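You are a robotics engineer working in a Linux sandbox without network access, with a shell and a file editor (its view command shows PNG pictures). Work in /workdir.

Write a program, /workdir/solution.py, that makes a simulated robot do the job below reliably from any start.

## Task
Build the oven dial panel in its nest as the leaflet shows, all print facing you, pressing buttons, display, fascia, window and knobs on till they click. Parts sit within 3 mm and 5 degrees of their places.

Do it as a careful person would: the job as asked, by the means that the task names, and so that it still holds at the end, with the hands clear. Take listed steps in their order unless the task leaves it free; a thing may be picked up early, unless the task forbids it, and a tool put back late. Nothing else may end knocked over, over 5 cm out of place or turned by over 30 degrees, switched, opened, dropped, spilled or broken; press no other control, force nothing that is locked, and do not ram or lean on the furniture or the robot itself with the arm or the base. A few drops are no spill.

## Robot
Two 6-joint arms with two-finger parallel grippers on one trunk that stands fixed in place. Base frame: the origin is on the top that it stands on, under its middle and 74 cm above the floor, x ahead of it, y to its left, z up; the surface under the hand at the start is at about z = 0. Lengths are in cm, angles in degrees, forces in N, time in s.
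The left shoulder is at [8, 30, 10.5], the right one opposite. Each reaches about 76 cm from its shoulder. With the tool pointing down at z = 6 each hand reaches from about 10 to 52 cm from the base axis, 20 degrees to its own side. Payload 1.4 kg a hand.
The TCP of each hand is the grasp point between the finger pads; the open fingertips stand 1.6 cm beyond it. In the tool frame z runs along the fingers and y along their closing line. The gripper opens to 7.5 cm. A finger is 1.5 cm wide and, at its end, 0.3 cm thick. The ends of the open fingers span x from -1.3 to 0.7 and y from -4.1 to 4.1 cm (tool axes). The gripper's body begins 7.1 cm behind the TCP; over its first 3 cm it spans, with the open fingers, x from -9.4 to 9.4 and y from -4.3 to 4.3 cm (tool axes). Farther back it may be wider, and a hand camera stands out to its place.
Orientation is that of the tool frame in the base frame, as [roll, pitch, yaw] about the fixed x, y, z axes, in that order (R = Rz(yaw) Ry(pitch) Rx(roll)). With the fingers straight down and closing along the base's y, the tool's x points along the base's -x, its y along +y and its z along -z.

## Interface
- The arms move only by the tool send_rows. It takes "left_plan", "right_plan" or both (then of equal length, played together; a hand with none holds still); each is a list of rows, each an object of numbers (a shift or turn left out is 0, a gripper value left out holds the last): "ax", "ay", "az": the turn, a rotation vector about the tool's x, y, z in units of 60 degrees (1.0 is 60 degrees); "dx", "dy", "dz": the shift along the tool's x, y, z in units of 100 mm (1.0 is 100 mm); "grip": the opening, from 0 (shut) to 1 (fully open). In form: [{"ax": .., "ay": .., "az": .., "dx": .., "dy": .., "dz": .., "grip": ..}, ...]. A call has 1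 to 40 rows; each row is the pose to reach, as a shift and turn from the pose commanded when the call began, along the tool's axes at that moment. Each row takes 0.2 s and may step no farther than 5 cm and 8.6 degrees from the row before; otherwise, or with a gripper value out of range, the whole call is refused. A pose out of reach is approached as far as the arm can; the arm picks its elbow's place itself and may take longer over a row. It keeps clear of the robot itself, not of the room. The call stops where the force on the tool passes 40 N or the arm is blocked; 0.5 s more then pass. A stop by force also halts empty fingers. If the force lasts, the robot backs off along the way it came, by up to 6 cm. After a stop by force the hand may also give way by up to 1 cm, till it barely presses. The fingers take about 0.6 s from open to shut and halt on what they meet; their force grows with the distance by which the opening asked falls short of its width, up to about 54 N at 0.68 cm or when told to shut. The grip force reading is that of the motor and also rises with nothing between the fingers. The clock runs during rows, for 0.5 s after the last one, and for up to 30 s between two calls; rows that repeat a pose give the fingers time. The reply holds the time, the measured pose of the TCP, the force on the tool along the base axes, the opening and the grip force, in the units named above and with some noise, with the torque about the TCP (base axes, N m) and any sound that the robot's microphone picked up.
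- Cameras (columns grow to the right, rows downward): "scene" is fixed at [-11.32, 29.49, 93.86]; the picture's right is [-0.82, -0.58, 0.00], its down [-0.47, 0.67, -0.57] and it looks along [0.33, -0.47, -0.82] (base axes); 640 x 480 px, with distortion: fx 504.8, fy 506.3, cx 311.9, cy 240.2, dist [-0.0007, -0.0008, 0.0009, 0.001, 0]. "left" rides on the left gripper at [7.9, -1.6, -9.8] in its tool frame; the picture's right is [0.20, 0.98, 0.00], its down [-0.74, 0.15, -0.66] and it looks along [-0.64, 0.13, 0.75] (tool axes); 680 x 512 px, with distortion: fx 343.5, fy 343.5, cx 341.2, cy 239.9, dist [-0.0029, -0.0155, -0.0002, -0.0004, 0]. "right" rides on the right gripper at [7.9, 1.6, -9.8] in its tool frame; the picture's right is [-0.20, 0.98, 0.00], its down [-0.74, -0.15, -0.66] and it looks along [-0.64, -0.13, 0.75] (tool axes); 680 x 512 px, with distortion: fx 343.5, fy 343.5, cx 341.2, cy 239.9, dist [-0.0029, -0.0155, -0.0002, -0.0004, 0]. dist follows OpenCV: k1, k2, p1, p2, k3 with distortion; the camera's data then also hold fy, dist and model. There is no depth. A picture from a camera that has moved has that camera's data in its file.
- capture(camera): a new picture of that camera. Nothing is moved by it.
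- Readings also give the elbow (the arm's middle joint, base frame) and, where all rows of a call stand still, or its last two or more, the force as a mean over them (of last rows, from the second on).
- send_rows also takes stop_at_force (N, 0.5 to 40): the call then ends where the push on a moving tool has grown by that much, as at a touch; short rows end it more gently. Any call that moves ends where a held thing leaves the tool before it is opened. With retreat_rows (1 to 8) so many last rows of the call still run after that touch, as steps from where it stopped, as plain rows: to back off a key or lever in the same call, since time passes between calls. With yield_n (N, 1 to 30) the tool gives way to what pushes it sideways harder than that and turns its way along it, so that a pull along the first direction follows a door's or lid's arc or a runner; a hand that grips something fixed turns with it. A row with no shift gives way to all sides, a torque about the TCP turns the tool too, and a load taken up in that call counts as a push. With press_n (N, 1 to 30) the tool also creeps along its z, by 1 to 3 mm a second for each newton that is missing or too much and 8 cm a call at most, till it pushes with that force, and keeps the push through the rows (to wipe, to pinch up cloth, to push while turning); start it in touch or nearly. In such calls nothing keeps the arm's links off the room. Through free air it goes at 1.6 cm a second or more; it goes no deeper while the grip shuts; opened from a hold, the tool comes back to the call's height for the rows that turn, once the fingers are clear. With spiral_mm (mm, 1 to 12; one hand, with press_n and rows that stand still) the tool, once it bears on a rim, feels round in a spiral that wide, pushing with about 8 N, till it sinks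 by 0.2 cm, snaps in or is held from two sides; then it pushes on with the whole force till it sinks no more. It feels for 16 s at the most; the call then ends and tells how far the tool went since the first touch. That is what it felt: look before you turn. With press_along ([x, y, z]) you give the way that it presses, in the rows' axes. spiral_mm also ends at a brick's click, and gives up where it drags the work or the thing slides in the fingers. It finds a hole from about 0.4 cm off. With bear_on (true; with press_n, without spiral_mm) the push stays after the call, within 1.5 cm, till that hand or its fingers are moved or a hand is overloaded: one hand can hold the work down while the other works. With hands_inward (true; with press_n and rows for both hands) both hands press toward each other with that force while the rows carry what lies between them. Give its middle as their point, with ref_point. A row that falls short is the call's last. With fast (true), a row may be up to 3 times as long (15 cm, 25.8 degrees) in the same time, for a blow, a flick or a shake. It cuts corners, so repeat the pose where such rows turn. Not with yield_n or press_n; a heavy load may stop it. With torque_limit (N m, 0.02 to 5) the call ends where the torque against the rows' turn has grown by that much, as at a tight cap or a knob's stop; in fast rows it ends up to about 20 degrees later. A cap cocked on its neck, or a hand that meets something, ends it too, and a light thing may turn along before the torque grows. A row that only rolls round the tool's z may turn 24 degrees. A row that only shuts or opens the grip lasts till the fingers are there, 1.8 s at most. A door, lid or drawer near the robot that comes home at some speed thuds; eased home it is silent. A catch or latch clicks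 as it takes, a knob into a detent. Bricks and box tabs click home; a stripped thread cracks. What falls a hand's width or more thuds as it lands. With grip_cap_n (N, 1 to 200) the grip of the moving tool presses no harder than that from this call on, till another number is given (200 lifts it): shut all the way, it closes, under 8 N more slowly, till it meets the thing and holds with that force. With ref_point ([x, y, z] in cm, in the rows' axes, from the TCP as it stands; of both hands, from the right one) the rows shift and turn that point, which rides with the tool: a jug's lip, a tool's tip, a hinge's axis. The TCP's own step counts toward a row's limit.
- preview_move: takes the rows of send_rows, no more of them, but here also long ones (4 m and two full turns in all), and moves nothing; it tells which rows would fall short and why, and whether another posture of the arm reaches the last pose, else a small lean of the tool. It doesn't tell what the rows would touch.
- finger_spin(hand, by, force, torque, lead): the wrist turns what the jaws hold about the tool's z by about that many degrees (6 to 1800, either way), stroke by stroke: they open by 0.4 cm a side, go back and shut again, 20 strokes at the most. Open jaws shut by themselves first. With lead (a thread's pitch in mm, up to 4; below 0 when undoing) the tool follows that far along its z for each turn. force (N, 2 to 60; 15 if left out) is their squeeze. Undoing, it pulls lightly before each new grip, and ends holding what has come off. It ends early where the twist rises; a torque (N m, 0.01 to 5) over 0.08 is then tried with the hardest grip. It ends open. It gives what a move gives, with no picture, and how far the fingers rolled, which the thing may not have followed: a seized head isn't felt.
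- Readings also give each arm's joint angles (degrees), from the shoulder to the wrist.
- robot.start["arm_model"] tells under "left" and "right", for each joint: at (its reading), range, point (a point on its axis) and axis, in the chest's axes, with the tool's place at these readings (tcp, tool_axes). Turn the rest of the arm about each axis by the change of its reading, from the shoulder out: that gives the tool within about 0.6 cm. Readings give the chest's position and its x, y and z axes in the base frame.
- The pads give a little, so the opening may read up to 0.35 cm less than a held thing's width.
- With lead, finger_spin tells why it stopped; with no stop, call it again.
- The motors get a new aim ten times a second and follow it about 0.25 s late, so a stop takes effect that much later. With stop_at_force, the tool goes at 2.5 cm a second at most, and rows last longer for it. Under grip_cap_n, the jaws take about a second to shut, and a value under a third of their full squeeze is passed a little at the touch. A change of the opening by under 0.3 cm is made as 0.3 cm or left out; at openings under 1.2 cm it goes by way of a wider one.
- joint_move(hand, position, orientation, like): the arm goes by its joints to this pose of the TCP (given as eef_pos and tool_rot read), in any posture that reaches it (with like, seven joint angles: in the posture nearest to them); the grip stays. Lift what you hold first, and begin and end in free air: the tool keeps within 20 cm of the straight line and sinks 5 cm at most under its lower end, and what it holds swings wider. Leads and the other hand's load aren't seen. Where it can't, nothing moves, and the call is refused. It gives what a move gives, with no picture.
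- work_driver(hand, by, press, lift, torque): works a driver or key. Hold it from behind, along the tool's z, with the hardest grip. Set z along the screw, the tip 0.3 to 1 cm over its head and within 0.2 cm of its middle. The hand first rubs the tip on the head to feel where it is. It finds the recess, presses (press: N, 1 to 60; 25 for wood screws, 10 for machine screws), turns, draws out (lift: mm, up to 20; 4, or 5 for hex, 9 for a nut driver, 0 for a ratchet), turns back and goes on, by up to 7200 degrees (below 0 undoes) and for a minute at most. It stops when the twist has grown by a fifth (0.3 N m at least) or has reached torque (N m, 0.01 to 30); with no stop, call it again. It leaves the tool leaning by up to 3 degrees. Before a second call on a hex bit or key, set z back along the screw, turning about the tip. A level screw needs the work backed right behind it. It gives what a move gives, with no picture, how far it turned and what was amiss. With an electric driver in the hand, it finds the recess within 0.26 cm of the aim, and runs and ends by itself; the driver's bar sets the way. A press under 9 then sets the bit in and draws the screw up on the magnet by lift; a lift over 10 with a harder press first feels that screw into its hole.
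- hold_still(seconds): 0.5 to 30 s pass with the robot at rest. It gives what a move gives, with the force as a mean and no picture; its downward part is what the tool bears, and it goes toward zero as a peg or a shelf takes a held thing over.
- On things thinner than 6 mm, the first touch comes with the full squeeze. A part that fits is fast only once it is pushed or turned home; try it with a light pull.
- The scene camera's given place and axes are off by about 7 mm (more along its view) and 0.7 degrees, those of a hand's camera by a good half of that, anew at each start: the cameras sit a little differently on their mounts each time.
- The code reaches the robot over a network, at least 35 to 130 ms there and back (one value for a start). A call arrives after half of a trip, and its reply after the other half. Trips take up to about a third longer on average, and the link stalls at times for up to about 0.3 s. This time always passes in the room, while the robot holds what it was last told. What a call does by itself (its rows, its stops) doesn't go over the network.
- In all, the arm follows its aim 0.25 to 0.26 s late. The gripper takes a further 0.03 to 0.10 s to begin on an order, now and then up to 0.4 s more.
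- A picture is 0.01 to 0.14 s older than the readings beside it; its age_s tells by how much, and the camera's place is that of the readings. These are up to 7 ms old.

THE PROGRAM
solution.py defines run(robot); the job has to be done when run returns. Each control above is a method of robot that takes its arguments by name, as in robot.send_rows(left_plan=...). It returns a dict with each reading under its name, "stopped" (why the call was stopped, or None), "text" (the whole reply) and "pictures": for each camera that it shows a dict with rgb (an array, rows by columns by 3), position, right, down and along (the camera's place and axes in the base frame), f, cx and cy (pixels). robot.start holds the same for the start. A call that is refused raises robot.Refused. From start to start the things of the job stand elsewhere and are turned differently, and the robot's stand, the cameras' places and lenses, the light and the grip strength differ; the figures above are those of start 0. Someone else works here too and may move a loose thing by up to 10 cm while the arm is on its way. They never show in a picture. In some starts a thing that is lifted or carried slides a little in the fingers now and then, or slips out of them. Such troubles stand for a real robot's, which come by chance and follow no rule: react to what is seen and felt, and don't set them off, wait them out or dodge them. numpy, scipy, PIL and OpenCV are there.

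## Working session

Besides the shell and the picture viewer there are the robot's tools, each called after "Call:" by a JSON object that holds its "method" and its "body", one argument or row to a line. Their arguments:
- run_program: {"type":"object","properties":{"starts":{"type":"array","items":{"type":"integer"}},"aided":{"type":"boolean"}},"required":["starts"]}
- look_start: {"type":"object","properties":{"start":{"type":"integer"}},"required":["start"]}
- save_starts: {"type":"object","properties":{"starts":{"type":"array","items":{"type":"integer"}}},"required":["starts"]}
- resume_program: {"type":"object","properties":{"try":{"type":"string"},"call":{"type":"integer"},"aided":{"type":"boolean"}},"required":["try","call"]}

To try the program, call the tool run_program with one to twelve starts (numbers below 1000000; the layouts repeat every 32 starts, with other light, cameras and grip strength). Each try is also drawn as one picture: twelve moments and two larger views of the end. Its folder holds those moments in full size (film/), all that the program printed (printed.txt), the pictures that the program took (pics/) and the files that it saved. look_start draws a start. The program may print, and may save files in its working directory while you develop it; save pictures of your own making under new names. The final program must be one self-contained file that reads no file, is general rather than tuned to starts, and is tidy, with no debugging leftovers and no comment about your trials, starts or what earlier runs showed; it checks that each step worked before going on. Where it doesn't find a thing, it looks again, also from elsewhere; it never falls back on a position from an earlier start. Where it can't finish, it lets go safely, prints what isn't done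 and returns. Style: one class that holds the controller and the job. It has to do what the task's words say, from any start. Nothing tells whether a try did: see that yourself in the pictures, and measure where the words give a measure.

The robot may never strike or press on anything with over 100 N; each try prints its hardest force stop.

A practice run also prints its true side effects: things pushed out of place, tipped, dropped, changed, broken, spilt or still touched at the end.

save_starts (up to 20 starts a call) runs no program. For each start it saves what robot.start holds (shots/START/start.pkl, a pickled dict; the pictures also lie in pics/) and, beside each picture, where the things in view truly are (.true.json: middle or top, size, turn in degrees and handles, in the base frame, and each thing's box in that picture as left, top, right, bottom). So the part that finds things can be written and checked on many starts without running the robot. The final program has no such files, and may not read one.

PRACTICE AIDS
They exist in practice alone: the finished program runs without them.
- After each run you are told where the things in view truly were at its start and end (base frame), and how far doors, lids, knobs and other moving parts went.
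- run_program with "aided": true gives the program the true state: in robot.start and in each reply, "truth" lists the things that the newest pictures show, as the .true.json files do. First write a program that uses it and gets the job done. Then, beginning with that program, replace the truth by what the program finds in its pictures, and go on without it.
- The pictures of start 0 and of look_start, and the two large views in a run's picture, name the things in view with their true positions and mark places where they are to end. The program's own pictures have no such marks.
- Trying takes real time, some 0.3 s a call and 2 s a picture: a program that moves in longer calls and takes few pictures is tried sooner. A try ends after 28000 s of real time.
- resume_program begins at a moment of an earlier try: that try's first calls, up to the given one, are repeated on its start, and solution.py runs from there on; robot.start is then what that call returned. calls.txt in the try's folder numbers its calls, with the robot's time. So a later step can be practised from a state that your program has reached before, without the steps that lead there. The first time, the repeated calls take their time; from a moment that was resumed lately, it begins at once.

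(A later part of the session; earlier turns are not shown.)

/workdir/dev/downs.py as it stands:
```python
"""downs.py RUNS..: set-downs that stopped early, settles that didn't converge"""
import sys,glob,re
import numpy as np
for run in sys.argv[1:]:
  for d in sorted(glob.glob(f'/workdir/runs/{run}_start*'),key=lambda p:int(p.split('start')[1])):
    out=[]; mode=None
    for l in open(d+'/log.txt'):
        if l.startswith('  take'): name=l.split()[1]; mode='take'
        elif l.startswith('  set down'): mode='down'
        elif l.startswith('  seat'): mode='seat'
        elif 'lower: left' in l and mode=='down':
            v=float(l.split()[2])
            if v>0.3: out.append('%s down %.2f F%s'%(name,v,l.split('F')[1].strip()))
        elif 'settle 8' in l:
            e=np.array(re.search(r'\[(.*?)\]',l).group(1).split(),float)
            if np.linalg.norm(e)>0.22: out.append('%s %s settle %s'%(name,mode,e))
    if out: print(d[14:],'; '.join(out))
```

Call:
{"method": "run_program", "body": {
  "starts": [141,148,120,121,122,123,124,125,126,127,128,129]
}}

```text
start 141: the program ran to its end; ended at 1219 s after 632 calls; force stops 0; side effects: none; picture: runs/031_start141/film.png
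truly, at the start (base frame, cm): grey back plate middle [17.2, 46.5, 1.4], turned -98.0 degrees; dial board middle [37.3, 58.6, 3.1], turned -78.0 degrees; brass spacer middle [30.2, -0.2, 1.3], turned -90.0 degrees; brass spacer middle [30.1, -4.0, 1.3], turned -90.0 degrees; brass spacer middle [30.1, -7.8, 1.3], turned -90.0 degrees; brass spacer middle [30.1, -11.6, 1.3], turned -90.0 degrees; red button middle [24.9, -12.2, 1.3], turned -90.0 degrees; orange button middle [25.0, -0.2, 1.3], turned -90.0 degrees; yellow button middle [24.8, -20.2, 1.3], turned -90.0 degrees; white button middle [24.9, -8.2, 1.3], turned -90.0 degrees; blue button middle [24.9, -16.2, 1.3], turned -90.0 degrees; green button middle [24.9, -4.2, 1.3], turned -90.0 degrees; silver-topped knob middle [30.1, -15.7, 1.3], turned -90.0 degrees; silver-topped knob middle [30.0, -20.4, 1.3], turned -90.0 degrees; digit display middle [41.9, 21.0, 0.6], turned 123.0 degrees; black fascia middle [52.4, -15.9, 1.7], turned -52.0 degrees
truly, at the end (base frame, cm): grey back plate middle [28.5, 24.5, 2.2], turned -90.0 degrees; dial board middle [28.4, 24.5, 4.6], turned -90.0 degrees; red button middle [28.4, 32.2, 4.4], turned 46.0 degrees; orange button middle [28.4, 30.4, 4.4], turned -122.0 degrees; yellow button middle [28.4, 28.6, 4.4], turned 134.0 degrees; white button middle [28.4, 20.4, 4.4], turned -15.0 degrees; blue button middle [28.4, 18.6, 4.4], turned -1.0 degrees; green button middle [28.4, 16.8, 4.4], turned -122.0 degrees; silver-topped knob middle [28.4, 35.1, 5.9], turned -30.0 degrees; silver-topped knob middle [28.4, 13.9, 5.9], turned 16.0 degrees; digit display middle [28.4, 24.5, 3.8], turned -90.0 degrees; black fascia middle [28.5, 24.5, 3.3], turned -90.0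 degrees; display window middle [28.5, 24.5, 5.2], turned -90.0 degrees; board rest middle [40.2, 59.2, 0.7], turned -78.0 degrees; leaflet middle [57.0, 23.0, 13.3], turned -86.0 degrees; panel parts tray middle [27.5, -10.2, 0.6], turned -90.0 degrees
slid spacer; H:the spacer isn't where it was; slid knob; slid knob

start 148: the program ran to its end; ended at 1247 s after 676 calls; force stops 0; side effects: none; picture: runs/031_start148/film.png
truly, at the start (base frame, cm): grey back plate middle [17.8, 48.5, 1.4], turned 73.0 degrees; dial board middle [35.1, 48.8, 3.1], turned -84.0 degrees; brass spacer middle [33.1, -21.7, 1.3], turned -94.0 degrees; red button middle [27.9, -21.9, 1.3], turned -94.0 degrees; yellow button middle [27.3, -29.9, 1.3], turned -94.0 degrees; white button middle [28.2, -17.9, 1.3], turned -94.0 degrees; blue button middle [27.6, -25.9, 1.3], turned -94.0 degrees; green button middle [28.5, -13.9, 1.3], turned -94.0 degrees; silver-topped knob middle [32.8, -25.8, 1.3], turned -94.0 degrees; silver-topped knob middle [32.5, -30.5, 1.3], turned -94.0 degrees; digit display middle [54.4, 41.8, 0.6], turned -81.0 degrees; black fascia middle [52.1, -23.3, 1.7], turned 70.0 degrees; display window middle [42.3, 45.0, 1.4], turned -84.0 degrees; panel parts tray middle [30.6, -20.1, 0.6], turned -94.0 degrees; leaflet middle [55.9, 14.5, 13.3], turned -90.0 degrees; board rest middle [38.1, 49.1, 0.7], turned -84.0 degrees
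truly, at the end (base frame, cm): grey back plate middle [28.5, 14.5, 2.2], turned -90.0 degrees; dial board middle [28.5, 14.5, 4.6], turned -90.0 degrees; red button middle [28.5, 22.2, 4.4], turned 11.0 degrees; orange button middle [28.5, 20.4, 4.4], turned 161.0 degrees; yellow button middle [28.5, 18.6, 4.4], turned -48.0 degrees; white button middle [28.4, 10.4, 4.4], turned 56.0 degrees; blue button middle [28.4, 8.6, 4.4], turned -109.0 degrees; silver-topped knob middle [28.5, 25.1, 5.9], turned 11.0 degrees; digit display middle [28.5, 14.5, 3.8], turned -90.0 degrees; black fascia middle [28.5, 14.5, 3.3], turned -90.0 degrees; display window middle [28.5, 14.5, 5.2], turned -90.0 degrees; board rest middle [38.1, 49.1, 0.7], turned -84.0 degrees; panel parts tray middle [30.6, -20.1, 0.6], turned -94.0 degrees

start 120: the program ran to its end; ended at 1112 s after 595 calls; force stops 0; side effects: none; picture: runs/031_start120/film.png
truly, at the start (base frame, cm): grey back plate middle [14.6, 2.7, 1.4], turned -93.0 degrees; dial board middle [30.3, 30.3, 3.1], turned -77.0 degrees; brass spacer middle [24.9, -30.4, 1.3], turned -81.0 degrees; brass spacer middle [25.6, -34.1, 1.3], turned -81.0 degrees; brass spacer middle [26.2, -37.9, 1.3], turned -81.0 degrees; brass spacer middle [26.8, -41.6, 1.3], turned -81.0 degrees; red button middle [21.7, -43.0, 1.3], turned -81.0 degrees; orange button middle [19.8, -31.2, 1.3], turned -81.0 degrees; yellow button middle [23.0, -50.9, 1.3], turned -81.0 degrees; white button middle [21.1, -39.1, 1.3], turned -81.0 degrees; blue button middle [22.4, -47.0, 1.3], turned -81.0 degrees; green button middle [20.4, -35.1, 1.3], turned -81.0 degrees; silver-topped knob middle [27.4, -45.7, 1.3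], turned -81.0 degrees; silver-topped knob middle [28.2, -50.3, 1.3], turned -81.0 degrees; digit display middle [60.2, 23.4, 0.6], turned 174.0 degrees; black fascia middle [50.1, -44.7, 1.7], turned 12.0 degrees
truly, at the end (base frame, cm): grey back plate middle [28.5, -5.5, 2.2], turned -90.0 degrees; dial board middle [28.5, -5.5, 4.6], turned -90.0 degrees; red button middle [28.5, 2.2, 4.4], turned 39.0 degrees; orange button middle [28.5, 0.4, 4.4], turned -35.0 degrees; yellow button middle [28.5, -1.4, 4.4], turned 54.0 degrees; white button middle [28.5, -9.6, 4.4], turned -52.0 degrees; blue button middle [28.5, -11.4, 4.4], turned 54.0 degrees; green button middle [28.5, -13.2, 4.4], turned -20.0 degrees; silver-topped knob middle [28.5, 5.1, 5.9], turned 39.0 degrees; silver-topped knob middle [28.4, -16.1, 5.9], turned -35.0 degrees; digit display middle [28.5, -5.5, 3.8], turned -89.0 degrees; black fascia middle [28.5, -5.5, 3.3], turned -90.0 degrees; display window middle [28.5, -5.5, 5.2], turned -90.0 degrees; panel parts tray middle [24.0, -40.6, 0.6], turned -81.0 degrees; board rest middle [34.9, 30.4, 0.7], turned -86.0 degrees
H:the spacer isn't where it was; slid display

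start 121: the program ran to its end; ended at 1056 s after 580 calls; force stops 0; side effects: none; picture: runs/031_start121/film.png
truly, at the start (base frame, cm): grey back plate middle [18.2, 55.6, 1.4], turned 94.0 degrees; dial board middle [35.5, 56.0, 3.1], turned -89.0 degrees; brass spacer middle [25.5, 1.7, 1.3], turned -105.0 degrees; brass spacer middle [24.5, -2.0, 1.3], turned -105.0 degrees; brass spacer middle [23.5, -5.6, 1.3], turned -105.0 degrees; brass spacer middle [22.5, -9.3, 1.3], turned -105.0 degrees; red button middle [17.3, -8.5, 1.3], turned -105.0 degrees; orange button middle [20.5, 3.1, 1.3], turned -105.0 degrees; yellow button middle [15.2, -16.2, 1.3], turned -105.0 degrees; white button middle [18.4, -4.6, 1.3], turned -105.0 degrees; blue button middle [16.3, -12.4, 1.3], turned -105.0 degrees; green button middle [19.5, -0.8, 1.3], turned -105.0 degrees; silver-topped knob middle [21.4, -13.3, 1.3], turned -105.0 degrees; silver-topped knob middle [20.2, -17.8, 1.3], turned -105.0 degrees; digit display middle [53.4, 56.4, 0.6], turned -103.0 degrees; black fascia middle [44.9, -5.1, 1.7], turned -142.0 degrees
truly, at the end (base frame, cm): grey back plate middle [28.5, 24.5, 2.2], turned -90.0 degrees; dial board middle [28.5, 24.6, 4.6], turned -90.0 degrees; red button middle [28.5, 32.3, 4.4], turned -32.0 degrees; orange button middle [28.5, 30.5, 4.4], turned -136.0 degrees; yellow button middle [28.5, 28.7, 4.4], turned 148.0 degrees; white button middle [28.5, 20.5, 4.4], turned -30.0 degrees; blue button middle [28.5, 18.7, 4.4], turned -150.0 degrees; green button middle [28.5, 16.9, 4.4], turned -120.0 degrees; silver-topped knob middle [28.5, 35.2, 5.9], turned -104.0 degrees; silver-topped knob middle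 [28.5, 14.0, 5.9], turned 136.0 degrees; digit display middle [28.5, 24.6, 3.8], turned -90.0 degrees; black fascia middle [28.5, 24.5, 3.3], turned -90.0 degrees; display window middle [28.5, 24.5, 5.2], turned -90.0 degrees; board rest middle [38.5, 56.1, 0.7], turned -89.0 degrees; leaflet middle [58.8, 30.1, 13.3], turned -93.0 degrees; panel parts tray middle [20.4, -7.3, 0.6], turned -105.0 degrees

start 122: the program ran to its end; ended at 1187 s after 607 calls; force stops 0; side effects: none; picture: runs/031_start122/film.png
truly, at the start (base frame, cm): grey back plate middle [17.4, 18.5, 1.4], turned 93.0 degrees; dial board middle [41.0, 24.4, 2.5], turned -21.0 degrees; brass spacer middle [28.0, -37.5, 1.3], turned -99.0 degrees; brass spacer middle [27.4, -41.3, 1.3], turned -99.0 degrees; brass spacer middle [26.8, -45.0, 1.3], turned -99.0 degrees; brass spacer middle [26.2, -48.8, 1.3], turned -99.0 degrees; red button middle [21.0, -48.6, 1.3], turned -99.0 degrees; orange button middle [22.9, -36.7, 1.3], turned -99.0 degrees; yellow button middle [19.8, -56.5, 1.3], turned -99.0 degrees; white button middle [21.6, -44.6, 1.3], turned -99.0 degrees; blue button middle [20.4, -52.5, 1.3], turned -99.0 degrees; green button middle [22.3, -40.7, 1.3], turned -99.0 degrees; silver-topped knob middle [25.6, -52.8, 1.3], turned -99.0 degrees; silver-topped knob middle [24.9, -57.5, 1.3], turned -99.0 degrees; digit display middle [31.0, -2.1, 1.6], turned -137.0 degrees; black fascia middle [52.1, -51.1, 1.7], turned -165.0 degrees
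truly, at the end (base frame, cm): grey back plate middle [28.5, -15.5, 2.2], turned -90.0 degrees; dial board middle [28.5, -15.5, 4.6], turned -90.0 degrees; red button middle [28.4, -7.8, 4.4], turned -54.0 degrees; orange button middle [28.4, -9.6, 4.4], turned 22.0 degrees; yellow button middle [28.4, -11.4, 4.4], turned 51.0 degrees; white button middle [28.5, -19.6, 4.4], turned -54.0 degrees; blue button middle [28.5, -21.4, 4.4], turned -127.0 degrees; green button middle [28.5, -23.2, 4.4], turned -159.0 degrees; silver-topped knob middle [28.4, -4.9, 5.9], turned -53.0 degrees; silver-topped knob middle [28.5, -26.1, 5.9], turned -38.0 degrees; digit display middle [28.5, -15.5, 3.8], turned -89.0 degrees; black fascia middle [28.5, -15.5, 3.3], turned -90.0 degrees; display window middle [28.5, -15.5, 5.2], turned -90.0 degrees; panel parts tray middle [23.9, -47.0, 0.6], turned -99.0 degrees; leaflet middle [50.3, -20.2, 13.3], turned -90.0 degrees; board rest middle [38.6, 14.5, 0.7], turned -89.0 degrees
replan display; H:the spacer isn't where it was

start 123: the program ran to its end; ended at 1286 s after 666 calls; force stops 0; side effects: none; picture: runs/031_start123/film.png
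truly, at the start (base frame, cm): grey back plate middle [23.0, 45.1, 1.4], turned -66.0 degrees; dial board middle [26.0, 17.0, 2.5], turned -18.0 degrees; brass spacer middle [25.9, -9.7, 1.3], turned -89.0 degrees; brass spacer middle [25.9, -13.5, 1.3], turned -89.0 degrees; brass spacer middle [25.9, -17.3, 1.3], turned -89.0 degrees; brass spacer middle [26.0, -21.1, 1.3], turned -89.0 degrees; red button middle [20.8, -21.8, 1.3], turned -89.0 degrees; orange button middle [20.7, -9.8, 1.3], turned -89.0 degrees; yellow button middle [20.9, -29.8, 1.3], turned -89.0 degrees; white button middle [20.7, -17.8, 1.3], turned -89.0 degrees; blue button middle [20.8, -25.8, 1.3], turned -89.0 degrees; green button middle [20.7, -13.8, 1.3], turned -89.0 degrees; silver-topped knob middle [26.0, -25.2, 1.3], turned -89.0 degrees; silver-topped knob middle [26.1, -29.9, 1.3], turned -89.0 degrees; digit display middle [44.0, 59.1, 0.8], turned -119.0 degrees; black fascia middle [40.3, -19.7, 1.7], turned -67.0 degrees
truly, at the end (base frame, cm): grey back plate middle [28.5, 14.5, 2.2], turned -90.0 degrees; dial board middle [28.4, 14.4, 4.6], turned -90.0 degrees; red button middle [28.5, 22.1, 4.4], turned -136.0 degrees; orange button middle [28.5, 20.3, 4.4], turned -104.0 degrees; yellow button middle [28.4, 18.5, 4.4], turned -14.0 degrees; white button middle [28.4, 10.3, 4.4], turned -136.0 degrees; silver-topped knob middle [28.5, 25.0, 5.9], turned 31.0 degrees; silver-topped knob middle [28.4, 3.8, 5.9], turned -90.0 degrees; digit display middle [28.4, 14.4, 3.9], turned -90.0 degrees; black fascia middle [28.5, 14.5, 3.3], turned -90.0 degrees; display window middle [28.5, 14.5, 5.2], turned -90.0 degrees; board rest middle [39.4, 47.1, 0.7], turned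 -91.0 degrees; panel parts tray middle [23.4, -19.8, 0.6], turned -89.0 degrees
H:the plate isn't where it was

start 124: the program ran to its end; ended at 1125 s after 582 calls; force stops 0; side effects: none; picture: runs/031_start124/film.png
truly, at the start (base frame, cm): grey back plate middle [19.6, 10.5, 1.4], turned -73.0 degrees; dial board middle [42.3, 16.9, 1.9], turned -171.0 degrees; brass spacer middle [14.2, -42.5, 1.3], turned -61.0 degrees; brass spacer middle [16.0, -45.9, 1.3], turned -61.0 degrees; brass spacer middle [17.8, -49.2, 1.3], turned -61.0 degrees; brass spacer middle [19.7, -52.5, 1.3], turned -61.0 degrees; red button middle [15.4, -55.5, 1.3], turned -61.0 degrees; orange button middle [9.6, -45.0, 1.3], turned -61.0 degrees; yellow button middle [19.3, -62.5, 1.3], turned -61.0 degrees; white button middle [13.5, -52.0, 1.3], turned -61.0 degrees; blue button middle [17.4, -59.0, 1.3], turned -61.0 degrees; green button middle [11.6, -48.5, 1.3], turned -61.0 degrees; silver-topped knob middle [21.7, -56.1, 1.3], turned -61.0 degrees; silver-topped knob middle [23.9, -60.2, 1.3], turned -61.0 degrees; digit display middle [22.0, -12.1, 0.6], turned -67.0 degrees; black fascia middle [45.3, -66.9, 1.7], turned -89.0 degrees
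truly, at the end (base frame, cm): grey back plate middle [28.5, -25.5, 2.2], turned -90.0 degrees; dial board middle [28.4, -25.4, 4.6], turned -90.0 degrees; red button middle [28.4, -17.7, 4.4], turned -2.0 degrees; orange button middle [28.4, -19.5, 4.4], turned 57.0 degrees; yellow button middle [28.4, -21.3, 4.4], turned 90.0 degrees; white button middle [28.4, -29.5, 4.4], turned -1.0 degrees; blue button middle [28.4, -31.3, 4.4], turned -91.0 degrees; green button middle [28.4, -33.1, 4.4], turned -91.0 degrees; silver-topped knob middle [28.4, -36.0, 5.9], turned -2.0 degrees; silver-topped knob middle [28.4, -14.8, 5.9], turned -1.0 degrees; digit display middle [28.4, -25.4, 3.8], turned -89.0 degrees; black fascia middle [28.4, -25.5, 3.3], turned -90.0 degrees; display window middle [28.4, -25.5, 5.2], turned -90.0 degrees; panel parts tray middle [16.7, -52.5, 0.6], turned -61.0 degrees
H:the spacer isn't where it was

start 125: the program ran to its end; ended at 1001 s after 559 calls; force stops 0; side effects: none; picture: runs/031_start125/film.png
truly, at the start (base frame, cm): grey back plate middle [22.5, 7.1, 1.4], turned -76.0 degrees; dial board middle [22.0, -20.2, 2.3], turned 124.0 degrees; brass spacer middle [27.0, -52.7, 1.3], turned -118.0 degrees; brass spacer middle [25.2, -56.1, 1.3], turned -118.0 degrees; brass spacer middle [23.4, -59.4, 1.3], turned -118.0 degrees; brass spacer middle [21.6, -62.8, 1.3], turned -118.0 degrees; red button middle [16.8, -60.9, 1.3], turned -118.0 degrees; orange button middle [22.4, -50.3, 1.3], turned -118.0 degrees; yellow button middle [13.0, -67.9, 1.3], turned -118.0 degrees; white button middle [18.6, -57.3, 1.3], turned -118.0 degrees; blue button middle [14.9, -64.4, 1.3], turned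 -118.0 degrees; green button middle [20.5, -53.8, 1.3], turned -118.0 degrees; silver-topped knob middle [19.7, -66.4, 1.3], turned -118.0 degrees; silver-topped knob middle [17.5, -70.5, 1.3], turned -118.0 degrees; digit display middle [33.1, 2.5, 1.3], turned -62.0 degrees; black fascia middle [53.1, -60.3, 1.7], turned 53.0 degrees
truly, at the end (base frame, cm): grey back plate middle [28.5, -25.5, 2.2], turned -90.0 degrees; dial board middle [28.4, -25.5, 4.6], turned -90.0 degrees; brass spacer middle [27.0, -15.5, 2.0], turned -71.0 degrees; brass spacer middle [29.8, -35.5, 2.0], turned -60.0 degrees; brass spacer middle [29.8, -15.5, 2.0], turned -60.0 degrees; brass spacer middle [27.0, -35.5, 2.0], turned -58.0 degrees; red button middle [28.4, -17.8, 4.4], turned -44.0 degrees; orange button middle [28.4, -19.6, 4.4], turned 32.0 degrees; yellow button middle [28.4, -21.4, 4.4], turned -133.0 degrees; white button middle [28.4, -29.6, 4.4], turned -59.0 degrees; blue button middle [28.4, -31.4, 4.4], turned -134.0 degrees; green button middle [28.4, -33.2, 4.4], turned -150.0 degrees; silver-topped knob middle [28.4, -36.1, 5.9], turned -43.0 degrees; silver-topped knob middle [28.4, -14.9, 5.9], turned -43.0 degrees; digit display middle [28.4, -25.5, 3.8], turned -89.0 degrees; black fascia middle [28.5, -25.5, 3.3], turned -90.0 degrees
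replan display; slid knob

start 126: the program ran to its end; ended at 1160 s after 613 calls; force stops 0; side effects: none; picture: runs/031_start126/film.png
truly, at the start (base frame, cm): grey back plate middle [10.3, 57.0, 1.4], turned -58.0 degrees; dial board middle [38.1, 58.6, 3.1], turned -96.0 degrees; brass spacer middle [24.0, -0.2, 1.3], turned -95.0 degrees; brass spacer middle [23.7, -4.0, 1.3], turned -95.0 degrees; brass spacer middle [23.3, -7.8, 1.3], turned -95.0 degrees; brass spacer middle [23.0, -11.6, 1.3], turned -95.0 degrees; red button middle [17.8, -11.7, 1.3], turned -95.0 degrees; orange button middle [18.8, 0.2, 1.3], turned -95.0 degrees; yellow button middle [17.1, -19.7, 1.3], turned -95.0 degrees; white button middle [18.1, -7.7, 1.3], turned -95.0 degrees; blue button middle [17.4, -15.7, 1.3], turned -95.0 degrees; green button middle [18.5, -3.7, 1.3], turned -95.0 degrees; silver-topped knob middle [22.6, -15.7, 1.3], turned -95.0 degrees; silver-topped knob middle [22.2, -20.3, 1.3], turned -95.0 degrees; digit display middle [35.0, 31.5, 0.6], turned 115.0 degrees; black fascia middle [45.8, -10.3, 1.7], turned 20.0 degrees
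truly, at the end (base frame, cm): grey back plate middle [28.5, 24.5, 2.2], turned -90.0 degrees; dial board middle [28.6, 24.6, 4.6], turned -90.0 degrees; red button middle [28.6, 32.3, 4.4], turned -49.0 degrees; orange button middle [28.6, 30.5, 4.4], turned -125.0 degrees; yellow button middle [28.6, 28.7, 4.4], turned 146.0 degrees; white button middle [28.5, 20.5, 4.4], turned -20.0 degrees; blue button middle [28.5, 18.7, 4.4], turned 160.0 degrees; green button middle [28.5, 16.9, 4.4], turned -110.0 degrees; silver-topped knob middle [28.6, 35.2, 5.9], turned -127.0 degrees; silver-topped knob middle [28.5, 14.0, 5.9], turned -142.0 degrees; digit display middle [28.6, 24.6, 3.8], turned -90.0 degrees; black fascia middle [28.5, 24.5, 3.3], turned -90.0 degrees; display window middle [28.5, 24.5, 5.2], turned -90.0 degrees; board rest middle [41.1, 58.3, 0.7], turned -96.0 degrees; panel parts tray middle [20.5, -10.0, 0.6], turned -95.0 degrees; leaflet middle [56.5, 22.8, 13.3], turned -87.0 degrees

start 127: the program ran to its end; ended at 1032 s after 550 calls; force stops 0; side effects: none; picture: runs/031_start127/film.png
truly, at the start (base frame, cm): grey back plate middle [22.6, 7.3, 1.4], turned -101.0 degrees; dial board middle [35.2, 6.8, 3.1], turned -90.0 degrees; brass spacer middle [25.2, -47.1, 1.3], turned -77.0 degrees; brass spacer middle [26.1, -50.8, 1.3], turned -77.0 degrees; brass spacer middle [26.9, -54.5, 1.3], turned -77.0 degrees; brass spacer middle [27.8, -58.2, 1.3], turned -77.0 degrees; red button middle [22.9, -59.9, 1.3], turned -77.0 degrees; orange button middle [20.1, -48.3, 1.3], turned -77.0 degrees; yellow button middle [24.7, -67.7, 1.3], turned -77.0 degrees; white button middle [22.0, -56.0,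 1.3], turned -77.0 degrees; blue button middle [23.8, -63.8, 1.3], turned -77.0 degrees; green button middle [21.1, -52.2, 1.3], turned -77.0 degrees; silver-topped knob middle [28.8, -62.1, 1.3], turned -77.0 degrees; silver-topped knob middle [29.8, -66.7, 1.3], turned -77.0 degrees; digit display middle [45.2, 15.6, 0.8], turned -22.0 degrees; black fascia middle [40.8, -56.6, 1.7], turned -86.0 degrees
truly, at the end (base frame, cm): grey back plate middle [28.5, -25.5, 2.2], turned -90.0 degrees; dial board middle [28.5, -25.4, 4.6], turned -90.0 degrees; brass spacer middle [29.9, -15.5, 2.0], turned -20.0 degrees; brass spacer middle [27.1, -15.5, 2.0], turned -27.0 degrees; red button middle [28.5, -17.7, 4.4], turned -17.0 degrees; orange button middle [28.5, -19.5, 4.4], turned 75.0 degrees; yellow button middle [28.5, -21.3, 4.4], turned -110.0 degrees; white button middle [28.5, -29.5, 4.4], turned -16.0 degrees; blue button middle [28.5, -31.3, 4.4], turned -108.0 degrees; green button middle [28.5, -33.1, 4.4], turned -106.0 degrees; silver-topped knob middle [28.6, -14.8, 5.9], turned -17.0 degrees; silver-topped knob middle [28.5, -36.0, 5.9], turned -16.0 degrees; digit display middle [28.5, -25.5, 3.8], turned -90.0 degrees; black fascia middle [28.5, -25.5, 3.3], turned -90.0 degrees; display window middle [28.5, -25.5, 5.2], turned -89.0 degrees; panel parts tray middle [25.0, -57.4, 0.6], turned -77.0 degrees
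H:the spacer isn't where it was; surprise

start 128: the program ran to its end; ended at 1052 s after 598 calls; force stops 0; side effects: none; picture: runs/031_start128/film.png
truly, at the start (base frame, cm): grey back plate middle [15.0, 2.4, 1.4], turned -73.0 degrees; dial board middle [38.5, 13.9, 3.1], turned -93.0 degrees; brass spacer middle [23.8, -42.8, 1.3], turned -82.0 degrees; brass spacer middle [24.4, -46.6, 1.3], turned -82.0 degrees; brass spacer middle [25.0, -50.4, 1.3], turned -82.0 degrees; brass spacer middle [25.5, -54.1, 1.3], turned -82.0 degrees; red button middle [20.4, -55.5, 1.3], turned -82.0 degrees; orange button middle [18.7, -43.6, 1.3], turned -82.0 degrees; yellow button middle [21.6, -63.4, 1.3], turned -82.0 degrees; white button middle [19.9, -51.5, 1.3], turned -82.0 degrees; blue button middle [21.0, -59.4, 1.3], turned -82.0 degrees; green button middle [19.3, -47.6, 1.3], turned -82.0 degrees; silver-topped knob middle [26.1, -58.2, 1.3], turned -82.0 degrees; silver-topped knob middle [26.8, -62.8, 1.3], turned -82.0 degrees; digit display middle [58.4, 9.6, 0.6], turned -84.0 degrees; black fascia middle [40.1, -50.0, 1.7], turned 96.0 degrees
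truly, at the end (base frame, cm): grey back plate middle [28.5, -20.5, 2.2], turned -90.0 degrees; dial board middle [28.4, -20.5, 4.6], turned -90.0 degrees; red button middle [28.4, -12.8, 4.4], turned -20.0 degrees; white button middle [28.4, -24.6, 4.4], turned -23.0 degrees; blue button middle [28.4, -26.4, 4.4], turned -110.0 degrees; green button middle [28.4, -28.2, 4.4], turned -126.0 degrees; silver-topped knob middle [28.4, -31.1, 5.9], turned -22.0 degrees; digit display middle [28.4, -20.5, 3.8], turned -90.0 degrees; black fascia middle [28.5, -20.5, 3.3], turned -90.0 degrees; display window middle [28.5, -20.5, 5.2], turned -90.0 degrees; panel parts tray middle [22.7, -53.1, 0.6], turned -82.0 degrees; pink parts rack middle [30.0, 72.5, 0.8], turned -90.0 degrees; board rest middle [41.5, 13.8, 0.7], turned -93.0 degrees
slid display

start 129: the program ran to its end; ended at 1562 s after 799 calls; force stops 0; side effects: none; picture: runs/031_start129/film.png
truly, at the start (base frame, cm): grey back plate middle [16.5, 51.6, 1.4], turned -151.0 degrees; dial board middle [34.8, 61.1, 3.1], turned -89.0 degrees; brass spacer middle [26.1, 0.9, 1.3], turned -70.0 degrees; brass spacer middle [27.4, -2.6, 1.3], turned -70.0 degrees; brass spacer middle [28.8, -6.2, 1.3], turned -70.0 degrees; brass spacer middle [30.1, -9.7, 1.3], turned -70.0 degrees; red button middle [25.4, -12.1, 1.3], turned -70.0 degrees; orange button middle [21.2, -0.9, 1.3], turned -70.0 degrees; yellow button middle [28.2, -19.6, 1.3], turned -70.0 degrees; white button middle [24.0, -8.4, 1.3], turned -70.0 degrees; blue button middle [26.8, -15.9, 1.3], turned -70.0 degrees; green button middle [22.6, -4.6, 1.3], turned -70.0 degrees; silver-topped knob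 middle [31.5, -13.6, 1.3], turned -70.0 degrees; silver-topped knob middle [33.2, -18.0, 1.3], turned -70.0 degrees; digit display middle [44.6, 69.5, 0.8], turned 100.0 degrees; black fascia middle [47.7, -13.1, 1.7], turned 85.0 degrees
truly, at the end (base frame, cm): grey back plate middle [28.5, 24.5, 2.2], turned -90.0 degrees; dial board middle [28.5, 24.5, 4.6], turned -90.0 degrees; red button middle [28.5, 32.2, 4.4], turned -83.0 degrees; orange button middle [28.5, 30.4, 4.4], turned -101.0 degrees; yellow button middle [28.5, 28.6, 4.4], turned -86.0 degrees; white button middle [28.5, 20.4, 4.4], turned -9.0 degrees; blue button middle [28.5, 18.6, 4.4], turned 157.0 degrees; green button middle [28.5, 16.8, 4.4], turned -100.0 degrees; silver-topped knob middle [28.5, 35.1, 5.9], turned -8.0 degrees; silver-topped knob middle [28.5, 13.9, 5.9], turned 5.0 degrees; digit display middle [28.5, 24.6, 3.8], turned -90.0 degrees; black fascia middle [28.5, 24.5, 3.3], turned -90.0 degrees; display window middle [28.5, 24.5, 5.2], turned -90.0 degrees; board rest middle [39.3, 59.2, 0.7], turned -85.0 degrees; panel parts tray middle [27.2, -9.3, 0.6], turned -70.0 degrees; leaflet middle [60.1, 25.1, 13.3], turned -88.0 degrees
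H:the plate slipped out of the fingers; H:the spacer isn't where it was; replan display; slid fascia; surprise
```

```bash
cd /workdir; python dev/digest.py 031 | cut -c1-420; python dev/downs.py 031
```

```text
120: S pla:-2=-0.16 spa:-2 spa:-1 spa:-0 !he spacer isn't where it was! S spa:-2 boa:0 red:-2*+ ora:1* yel:-1*+ whi:0* blu:-1* gre:1* ~dis dis:6*+ ~fas fas:5+*+ win:1+*+ kno:-1* kno:-1* calls 595 real 1978 cpu 179
121: S pla:-1 spa:-1 spa:-0 spa:-2 spa:-0 boa:-1 red:-1*+ ora:0* yel:-0*+ whi:-1* blu:-0+++,-0+++,12+,-0+*+ gre:-0*+ dis:7*+ ~fas fas:0*+ win:1+*+ kno:0* kno:-1*+ calls 580 real 1894 cpu 119
122: S ~dis ~pla pla:1=-0.15 spa:-0 spa:-1 !he spacer isn't where it was! S spa:-1 spa:-1 ~boa boa:-0 red:0* ora:1*+ yel:0* whi:1* blu:-0* gre:0* dis:7*+ fas:1+*+ ~win win:2+*+ kno:0* kno:1* calls 607 real 2022 cpu 174
123: S ~boa !the plate isn't where it was! S pla:-0=-0.15 spa:-0 spa:-1=-0.17 spa:-1 spa:-1 boa:0 red:-3* ora:1* ~yel yel:0* whi:-0* blu:-1*+ gre:-0* dis:7*+ ~fas fas:5+*+ win:2+*+ ~kno kno:-0* kno:0*+ calls 666 real 2212 cpu 208
124: S ~dis pla:-0 !he spacer isn't where it was! S spa:-0 spa:-1=-0.15 spa:-2=-0.15 spa:0 ~boa boa:-0 red:-0*+ ora:-1*+ yel:0* whi:0* blu:-0* gre:0* dis:7*+ ~fas fas:1++*+ win:1+*+ kno:-0* kno:-0*+ calls 582 real 1936 cpu 148
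125: S ~boa pla:-1 spa:0 spa:-0 spa:-1=-0.15 spa:-2=-0.17 boa:-1 red:-1*+ ora:1* yel:-0*+ whi:1* blu:-2* gre:1* dis:6*+ ~fas fas:2+*+ win:2+*+ kno:0* kno:0* calls 559 real 1854 cpu 119
126: S ~dis pla:0=-0.15 spa:0 spa:-1 spa:-0 spa:-1 boa:-0 red:-0*+ ora:0* yel:-2* whi:0* blu:0* gre:-1* dis:7*+ ~fas fas:0+*+ win:2+*+ kno:1*+ kno:1*+ calls 613 real 1887 cpu 117
127: S pla:0 spa:-1 spa:-1 !he spacer isn't where it was! S spa:-0 spa:-1 boa:-0 red:0* ora:0* yel:0* whi:1* blu:-0* gre:0* ~dis dis:6*+ fas:4+*+ win:1+*+ kno:-0* kno:-0*+ calls 550 real 1939 cpu 160
128: S pla:1 spa:-2 spa:-1 spa:-1 spa:-2 ~boa boa:-0 red:-0*+ ora:0* yel:-0*+ whi:0* blu:0* gre:-2*+ ~dis dis:7+,7*+ fas:4+*+ ~win win:1+*+ kno:-0*+ kno:0* calls 598 real 1904 cpu 123
129: S pla !e slipped out of the fingers! S pla:-1=-0.15 spa:-1=-0.16 spa:-1 spa:0 !he spacer isn't where it was! S spa:-0 boa:-0 red:-0*+ ora:-0* ~yel yel:-1*+ whi:-2*+ blu:-0*+ gre:-1*+ ~dis dis:6*+ ~fas fas:0+*+ win:0+*+ kno:-0*+ ~kno kno:1*+ calls 799 real 2565 cpu 334
141: S pla:-0=-0.15 spa:-1 !he spacer isn't where it was! S spa:-0 spa:-1 spa:-1 boa:-0 red:0*+ ora:-0*+ yel:-1*+ whi:-1*+ blu:0*+ gre:-1*+ ~dis dis:6*+ ~fas fas:4+*+ win:2+*+ kno:0*+ ~kno kno:-1*+ calls 632 real 2067 cpu 148
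148: S pla:1 spa:-0 spa:-0 spa:-0 spa:0 boa:5,-1 ~red red:-0* ora:0* ~yel yel:-1*+ whi:1*+ blu:-1* gre:-1* ~dis dis:7*+ ~fas fas:4+*+ win:1+*+ ~kno kno:-0*+ kno:0*+ calls 676 real 2091 cpu 167
031_start120 display take settle [0.09 0.   0.22]
031_start127 yellow take settle [ 0.12 -0.23 -0.21]
031_start141 fascia down 0.35 F[0.8, 1.9, 5.6]
031_start148 display take settle [ 0.04 -0.04  0.24]
```

View /workdir/runs/031_start125/film.png

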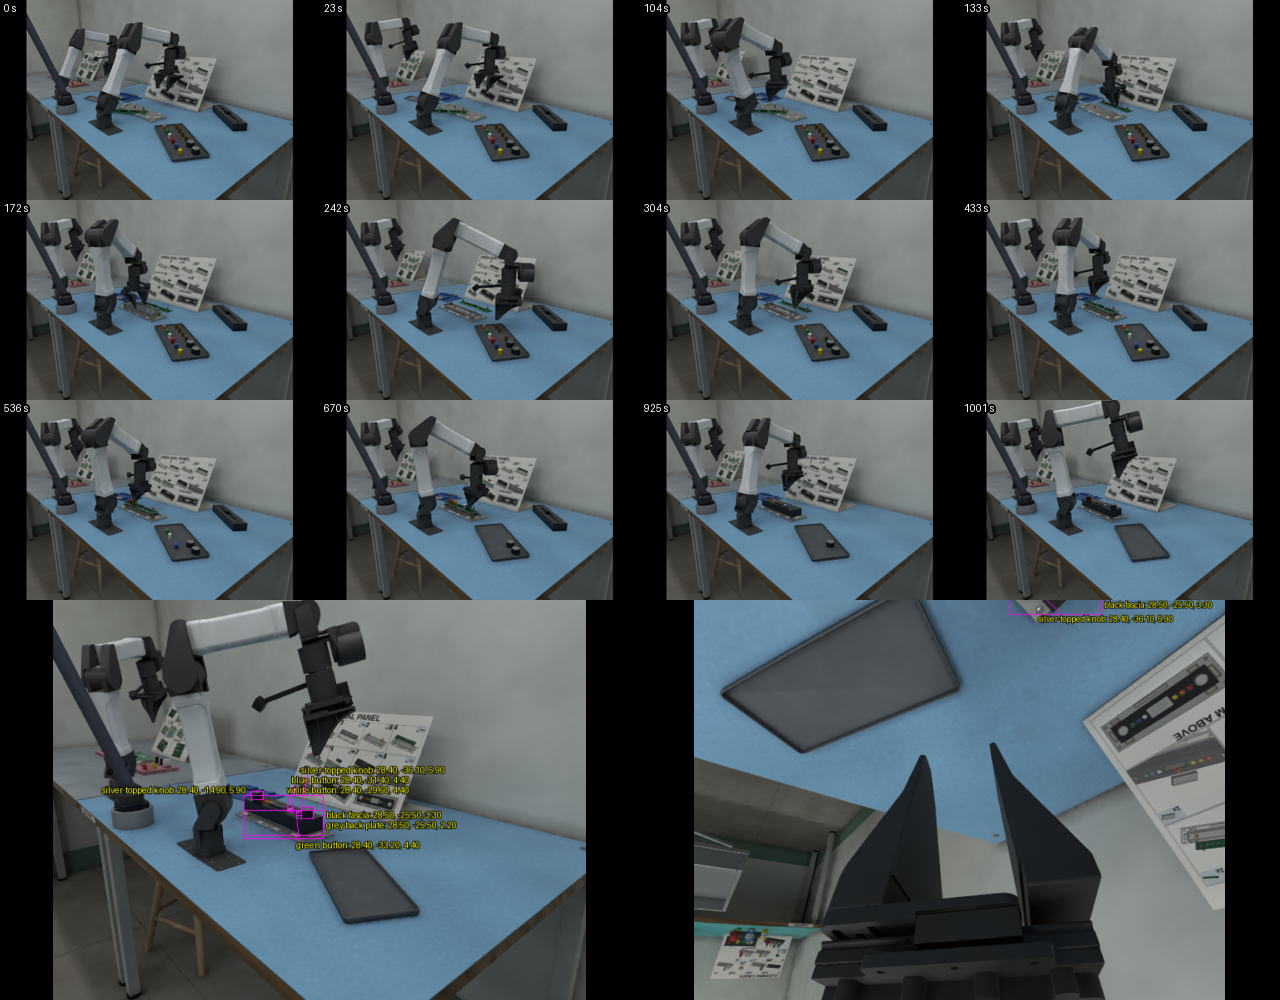

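```bash
cd /workdir; awk '/STEP blue/{p=1} /STEP green/{p=0} p' runs/031_start121/log.txt | grep -v "stage\|settle 0\| nest s" | cut -c1-150; awk '/STEP blue/{p=1} /STEP green/{p=0} p' runs/029_start113/log.txt | grep -v "stage\|settle 0\| nest s" | cut -c1-150; cd dev;  export OMP_NUM_THREADS=1 OPENBLAS_NUM_THREADS=1; grep "at seat window" ../runs/031_start125/log.txt
```

```text
STEP blue [5.9  0.   4.48] call 315 clock 591.8 real 1185 cpu 90
  take blue [ 16.25 -12.45   2.2 ] left tilt 0 w 1.4  cost 0.1 q [-73.  49.  57.  75.  -1.  31.] call 315
      #71 accept blue s0.79 n34 [ 16.09 -12.16   2.2 ] yaw 0.3 lean 0.0 
      #72 blue s0.56 n24 True moved [-0.06 -0.11  0.04 -0.05  0.09 -0.03]
    settle 1 calls [ 0.02  0.07 -0.01] [ 0.71 -0.36  0.12]
    settle 1 calls [-0.02 -0.    0.04] [-0.1   0.5   0.78]
    taken: w 1.26 off [ 0.    0.    0.03  0.   -0.41  0.  ]
  seat blue q [-34.   4. 117.  60.  -0. -54.] call 325
      #73 held blue s0.66 n8 | s0.89 n11 vs taken [ 0.02  0.05  0.04  0.11  1.24 -0.  ] w 1.28
      #73 board s0.75 n193 True moved [ 0.1  -0.04 -0.13  0.03 -0.16  0.04]
      #74 held blue s0.65 n8 | s0.77 n10 vs taken [ 0.02  0.05  0.04  0.11  0.82 -0.  ] w 1.28
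      #74 board s0.77 n173 True moved [ 0.06  0.01 -0.1   0.09 -0.09 -0.05]
    lower: left -0.02 [ 0.03  0.03 -0.02] [0.03 0.05 0.03] F [1.2, 0.3, 2.9]
    push 8 [ 0.08  0.03 -0.14 -0.55 -0.31  0.24] F [0.9, -0.7, 10.2]
    push 15 [ 0.08  0.02 -0.21 -0.44 -0.41  0.19] F [1.1, -1.0, 19.3]
    push 22 [ 0.04 -0.07 -0.32 -0.44 -0.51  0.16] F [-0.2, 1.7, 25.0]
    push 30 [-0.04 -0.21 -0.66 -1.06 -0.13  0.26] F [1.1, -0.4, 30.9]
    eased [-0.01  0.08  0.  ] F [0.5, -0.1, 0.1]
      #75 held blue s0.68 n8 | s0.77 n10 vs taken [0.02 0.05 0.04 0.12 0.91 0.  ] w 1.28
      #75 board s0.79 n175 True moved [ 0.04  0.02 -0.11  0.08 -0.08 -0.01]
    lower: left -0.02 [-0.03  0.01 -0.02] [-0.   -0.01 -0.03] F [1.2, -0.6, 3.7]
    push 8 [ 0.1  -0.06 -0.14  0.11 -0.17 -0.03] F [0.0, 0.1, 10.3]
    push 15 [ 0.1  -0.06 -0.21  0.11 -0.17 -0.03] F [-0.6, 0.8, 16.8]
    push 22 [ 0.12 -0.09 -0.3   0.12 -0.27  0.03] F [-1.3, -0.1, 24.4]
    push 30 [-0.   -0.27 -0.67 -0.6   0.21  0.07] F [-0.5, -0.5, 28.9]
    eased [ 0.04  0.05 -0.01] F [-1.6, 0.4, 0.7]
      #76 held blue s0.57 n7 | s0.68 n8 vs taken [0.02 0.04 0.04 0.1  0.64 0.  ] w 1.28
      #76 board s0.78 n174 True moved [ 0.02  0.02 -0.1   0.09 -0.05 -0.03]
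    lower: left 1.21 [ 0.11 -0.08  1.21] [-0.36 -0.54  0.09] F [2.0, -1.9, 6.7]
    push 8 [-0.02  0.04  1.14  0.3  -1.09  0.17] F [-1.2, 0.4, 11.6]
    push 15 [-0.03  0.03  1.09  0.3  -1.09  0.22] F [1.4, -0.4, 18.9]
    eased [-0.13  0.1   1.27] F [-1.5, 1.2, -1.2]
      #77 held blue s0.61 n7 | s0.72 n9 vs taken [ 0.02  0.04  0.03  0.11  0.93 -0.  ] w 1.28
      #77 board s0.76 n169 True moved [ 0.01  0.02 -0.09  0.1  -0.05  0.  ]
      #78 held blue s0.65 n8 | s0.76 n9 vs taken [ 0.02  0.05  0.03  0.11  1.02 -0.  ] w 1.28
      #78 board s0.74 n176 True moved [ 0.    0.01 -0.07  0.08 -0.05 -0.02]
    settle 1 calls [ 0.05 -0.02 -0.03] [0.32 0.32 1.09]
      #79 held blue s0.66 n8 | s0.74 n9 vs taken [0.02 0.05 0.03 0.13 0.92 0.  ] w 1.28
      #79 board s0.76 n174 True moved [ 0.01  0.01 -0.06  0.05 -0.04 -0.  ]
    lower: left -0.03 [-0.04  0.06 -0.03] [0.11 0.05 0.12] F [1.3, -2.0, 2.9]
    push 8 [ 0.2  -0.01 -0.1  -0.49  0.05  1.07] F [0.2, -0.5, 9.0]
    push 15 [ 0.25 -0.03 -0.2  -0.28 -0.04  1.07] F [-0.3, 1.3, 16.8]
      TEXT ['heard: snap'] call 376
    push 22 [ 0.5   0.06 -0.82 -0.36 -0.64  1.02] F [1.1, -0.3, 20.6]
    eased [ 0.38  0.14 -0.61] F [-0.3, 0.9, -1.2]
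      #80 board s0.72 n200 True moved [ 0.02 -0.01 -0.08  0.08 -0.1  -0.11]
      #80 at seat blue s0.63 n27
    height seen -0.02
    SEATED blue [-0.01 -0.01 -0.02 -0.17  0.1  -0.07]
STEP blue [5.9  0.   4.48] call 344 clock 646.4 real 1263 cpu 118
  take blue [ 18.45 -61.1    2.2 ] right tilt 0 w 1.4  cost 0.0 q [-69.  26.  95.  60.   0.  -2.] call 344
      #83 accept blue s0.72 n31 [ 18.45 -60.88   2.2 ] yaw 0.0 lean 0.0 
      #84 blue s0.60 n26 True moved [ 0.    0.01  0.   -0.01  0.01  0.  ]
    taken: w 1.30 off [ 0.05  0.   -0.03  0.   -0.02  0.  ]
  seat blue q [ -1.  -7. 127.  61.   0. -84.] call 351
      #85 held blue s0.86 n12 | s0.88 n13 vs taken [-0.01 -0.02 -0.   -0.02  0.67  0.  ] w 1.30
      #85 board s0.61 n153 True moved [-0.02 -0.06  0.05 -0.17  0.04 -0.01]
      #86 held blue s0.77 n11 | s0.78 n11 vs taken [-0.   -0.03  0.   -0.04  0.45  0.  ] w 1.30
      #86 board s0.68 n151 True moved [-0.01 -0.02  0.04 -0.29  0.08  0.06]
    settle 1 calls [-0.06  0.01  0.03] [-0.18  0.27  0.11]
      #87 held blue s0.75 n11 | s0.75 n11 vs taken [-0.   -0.03  0.   -0.05  0.4   0.  ] w 1.30
      #87 board s0.68 n148 True moved [ 0.03 -0.01  0.03 -0.24  0.03 -0.  ]
    settle 1 calls [ 0.01 -0.07  0.01] [-0.53  0.21 -1.05]
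      #88 held blue s0.76 n11 | s0.77 n11 vs taken [-0.01 -0.03  0.   -0.06  0.5   0.  ] w 1.30
      #88 board s0.66 n182 True moved [ 0.02 -0.01 -0.01 -0.07 -0.03 -0.02]
    lower: left 0.11 [0.19 0.01 0.11] [-0.   -0.46 -0.09] F [1.7, -0.4, 5.8]
    push 8 [ 0.01  0.12  0.07  0.18 -0.48 -1.01] F [1.1, -0.3, 10.0]
    push 15 [ 0.04  0.09  0.02  0.18 -0.58 -0.98] F [1.1, 0.3, 17.2]
    push 22 [ 0.05 -0.11 -0.24 -0.43 -0.62 -1.03] F [2.1, 1.2, 22.1]
    push 30 [ 0.06 -0.15 -0.43 -0.74 -0.65 -0.91] F [0.6, 1.1, 30.2]
    eased [-0.12  0.16  0.17] F [0.0, -0.7, 1.9]
      #89 held blue s0.38 n4 | s0.47 n7 vs taken [ 0.   -0.01  0.    0.   -0.19  0.  ] w 1.30
      #89 board s0.70 n171 True moved [ 0.01 -0.01 -0.07  0.26 -0.1   0.04]
      #90 held blue s0.76 n11 | s0.76 n11 vs taken [-0.   -0.03  0.   -0.06  0.36  0.  ] w 1.30
      #90 board s0.68 n152 True moved [-0.01 -0.01  0.04 -0.29  0.05  0.03]
    settle 1 calls [0.01 0.   0.06] [ 0.31 -0.02 -0.37]
      #91 held blue s0.77 n11 | s0.81 n11 vs taken [-0.01 -0.03  0.   -0.06  0.29  0.  ] w 1.30
      #91 board s0.67 n151 True moved [ 0.01  0.01 -0.   -0.22  0.03 -0.08]
    lower: left -0.26 [-0.09  0.02 -0.26] [ 0.    0.2  -0.06] F [0.4, -0.3, 1.1]
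      TEXT ['heard: snap'] call 383
    push 8 [ 0.12 -0.13 -0.44 -0.26 -0.2  -0.35] F [0.7, 0.5, 9.3]
    eased [ 0.05 -0.12 -0.38] F [2.3, 0.1, 0.9]
      #92 board s0.60 n174 True moved [-0.1   0.06 -0.09  0.04 -0.03  0.06]
      #92 at seat blue s0.64 n27
    height seen -0.11
    SEATED blue [-0.01  0.01 -0.11  0.24  0.2  -0.02]
      #113 at seat window s0.98 n117
```

```bash
cd /workdir/dev;  export OMP_NUM_THREADS=1 OPENBLAS_NUM_THREADS=1; python rv.py 031_start125 "113:raw:170,60,340,300" 1.5; cp ../view/a.png ../view/b.png; python rv.py 031_start121 "74:raw:220,100,240,260;75:raw:220,100,240,260;77:raw:220,100,240,260;80:raw:220,100,240,260" 2.4
```

```text
(no output)
```

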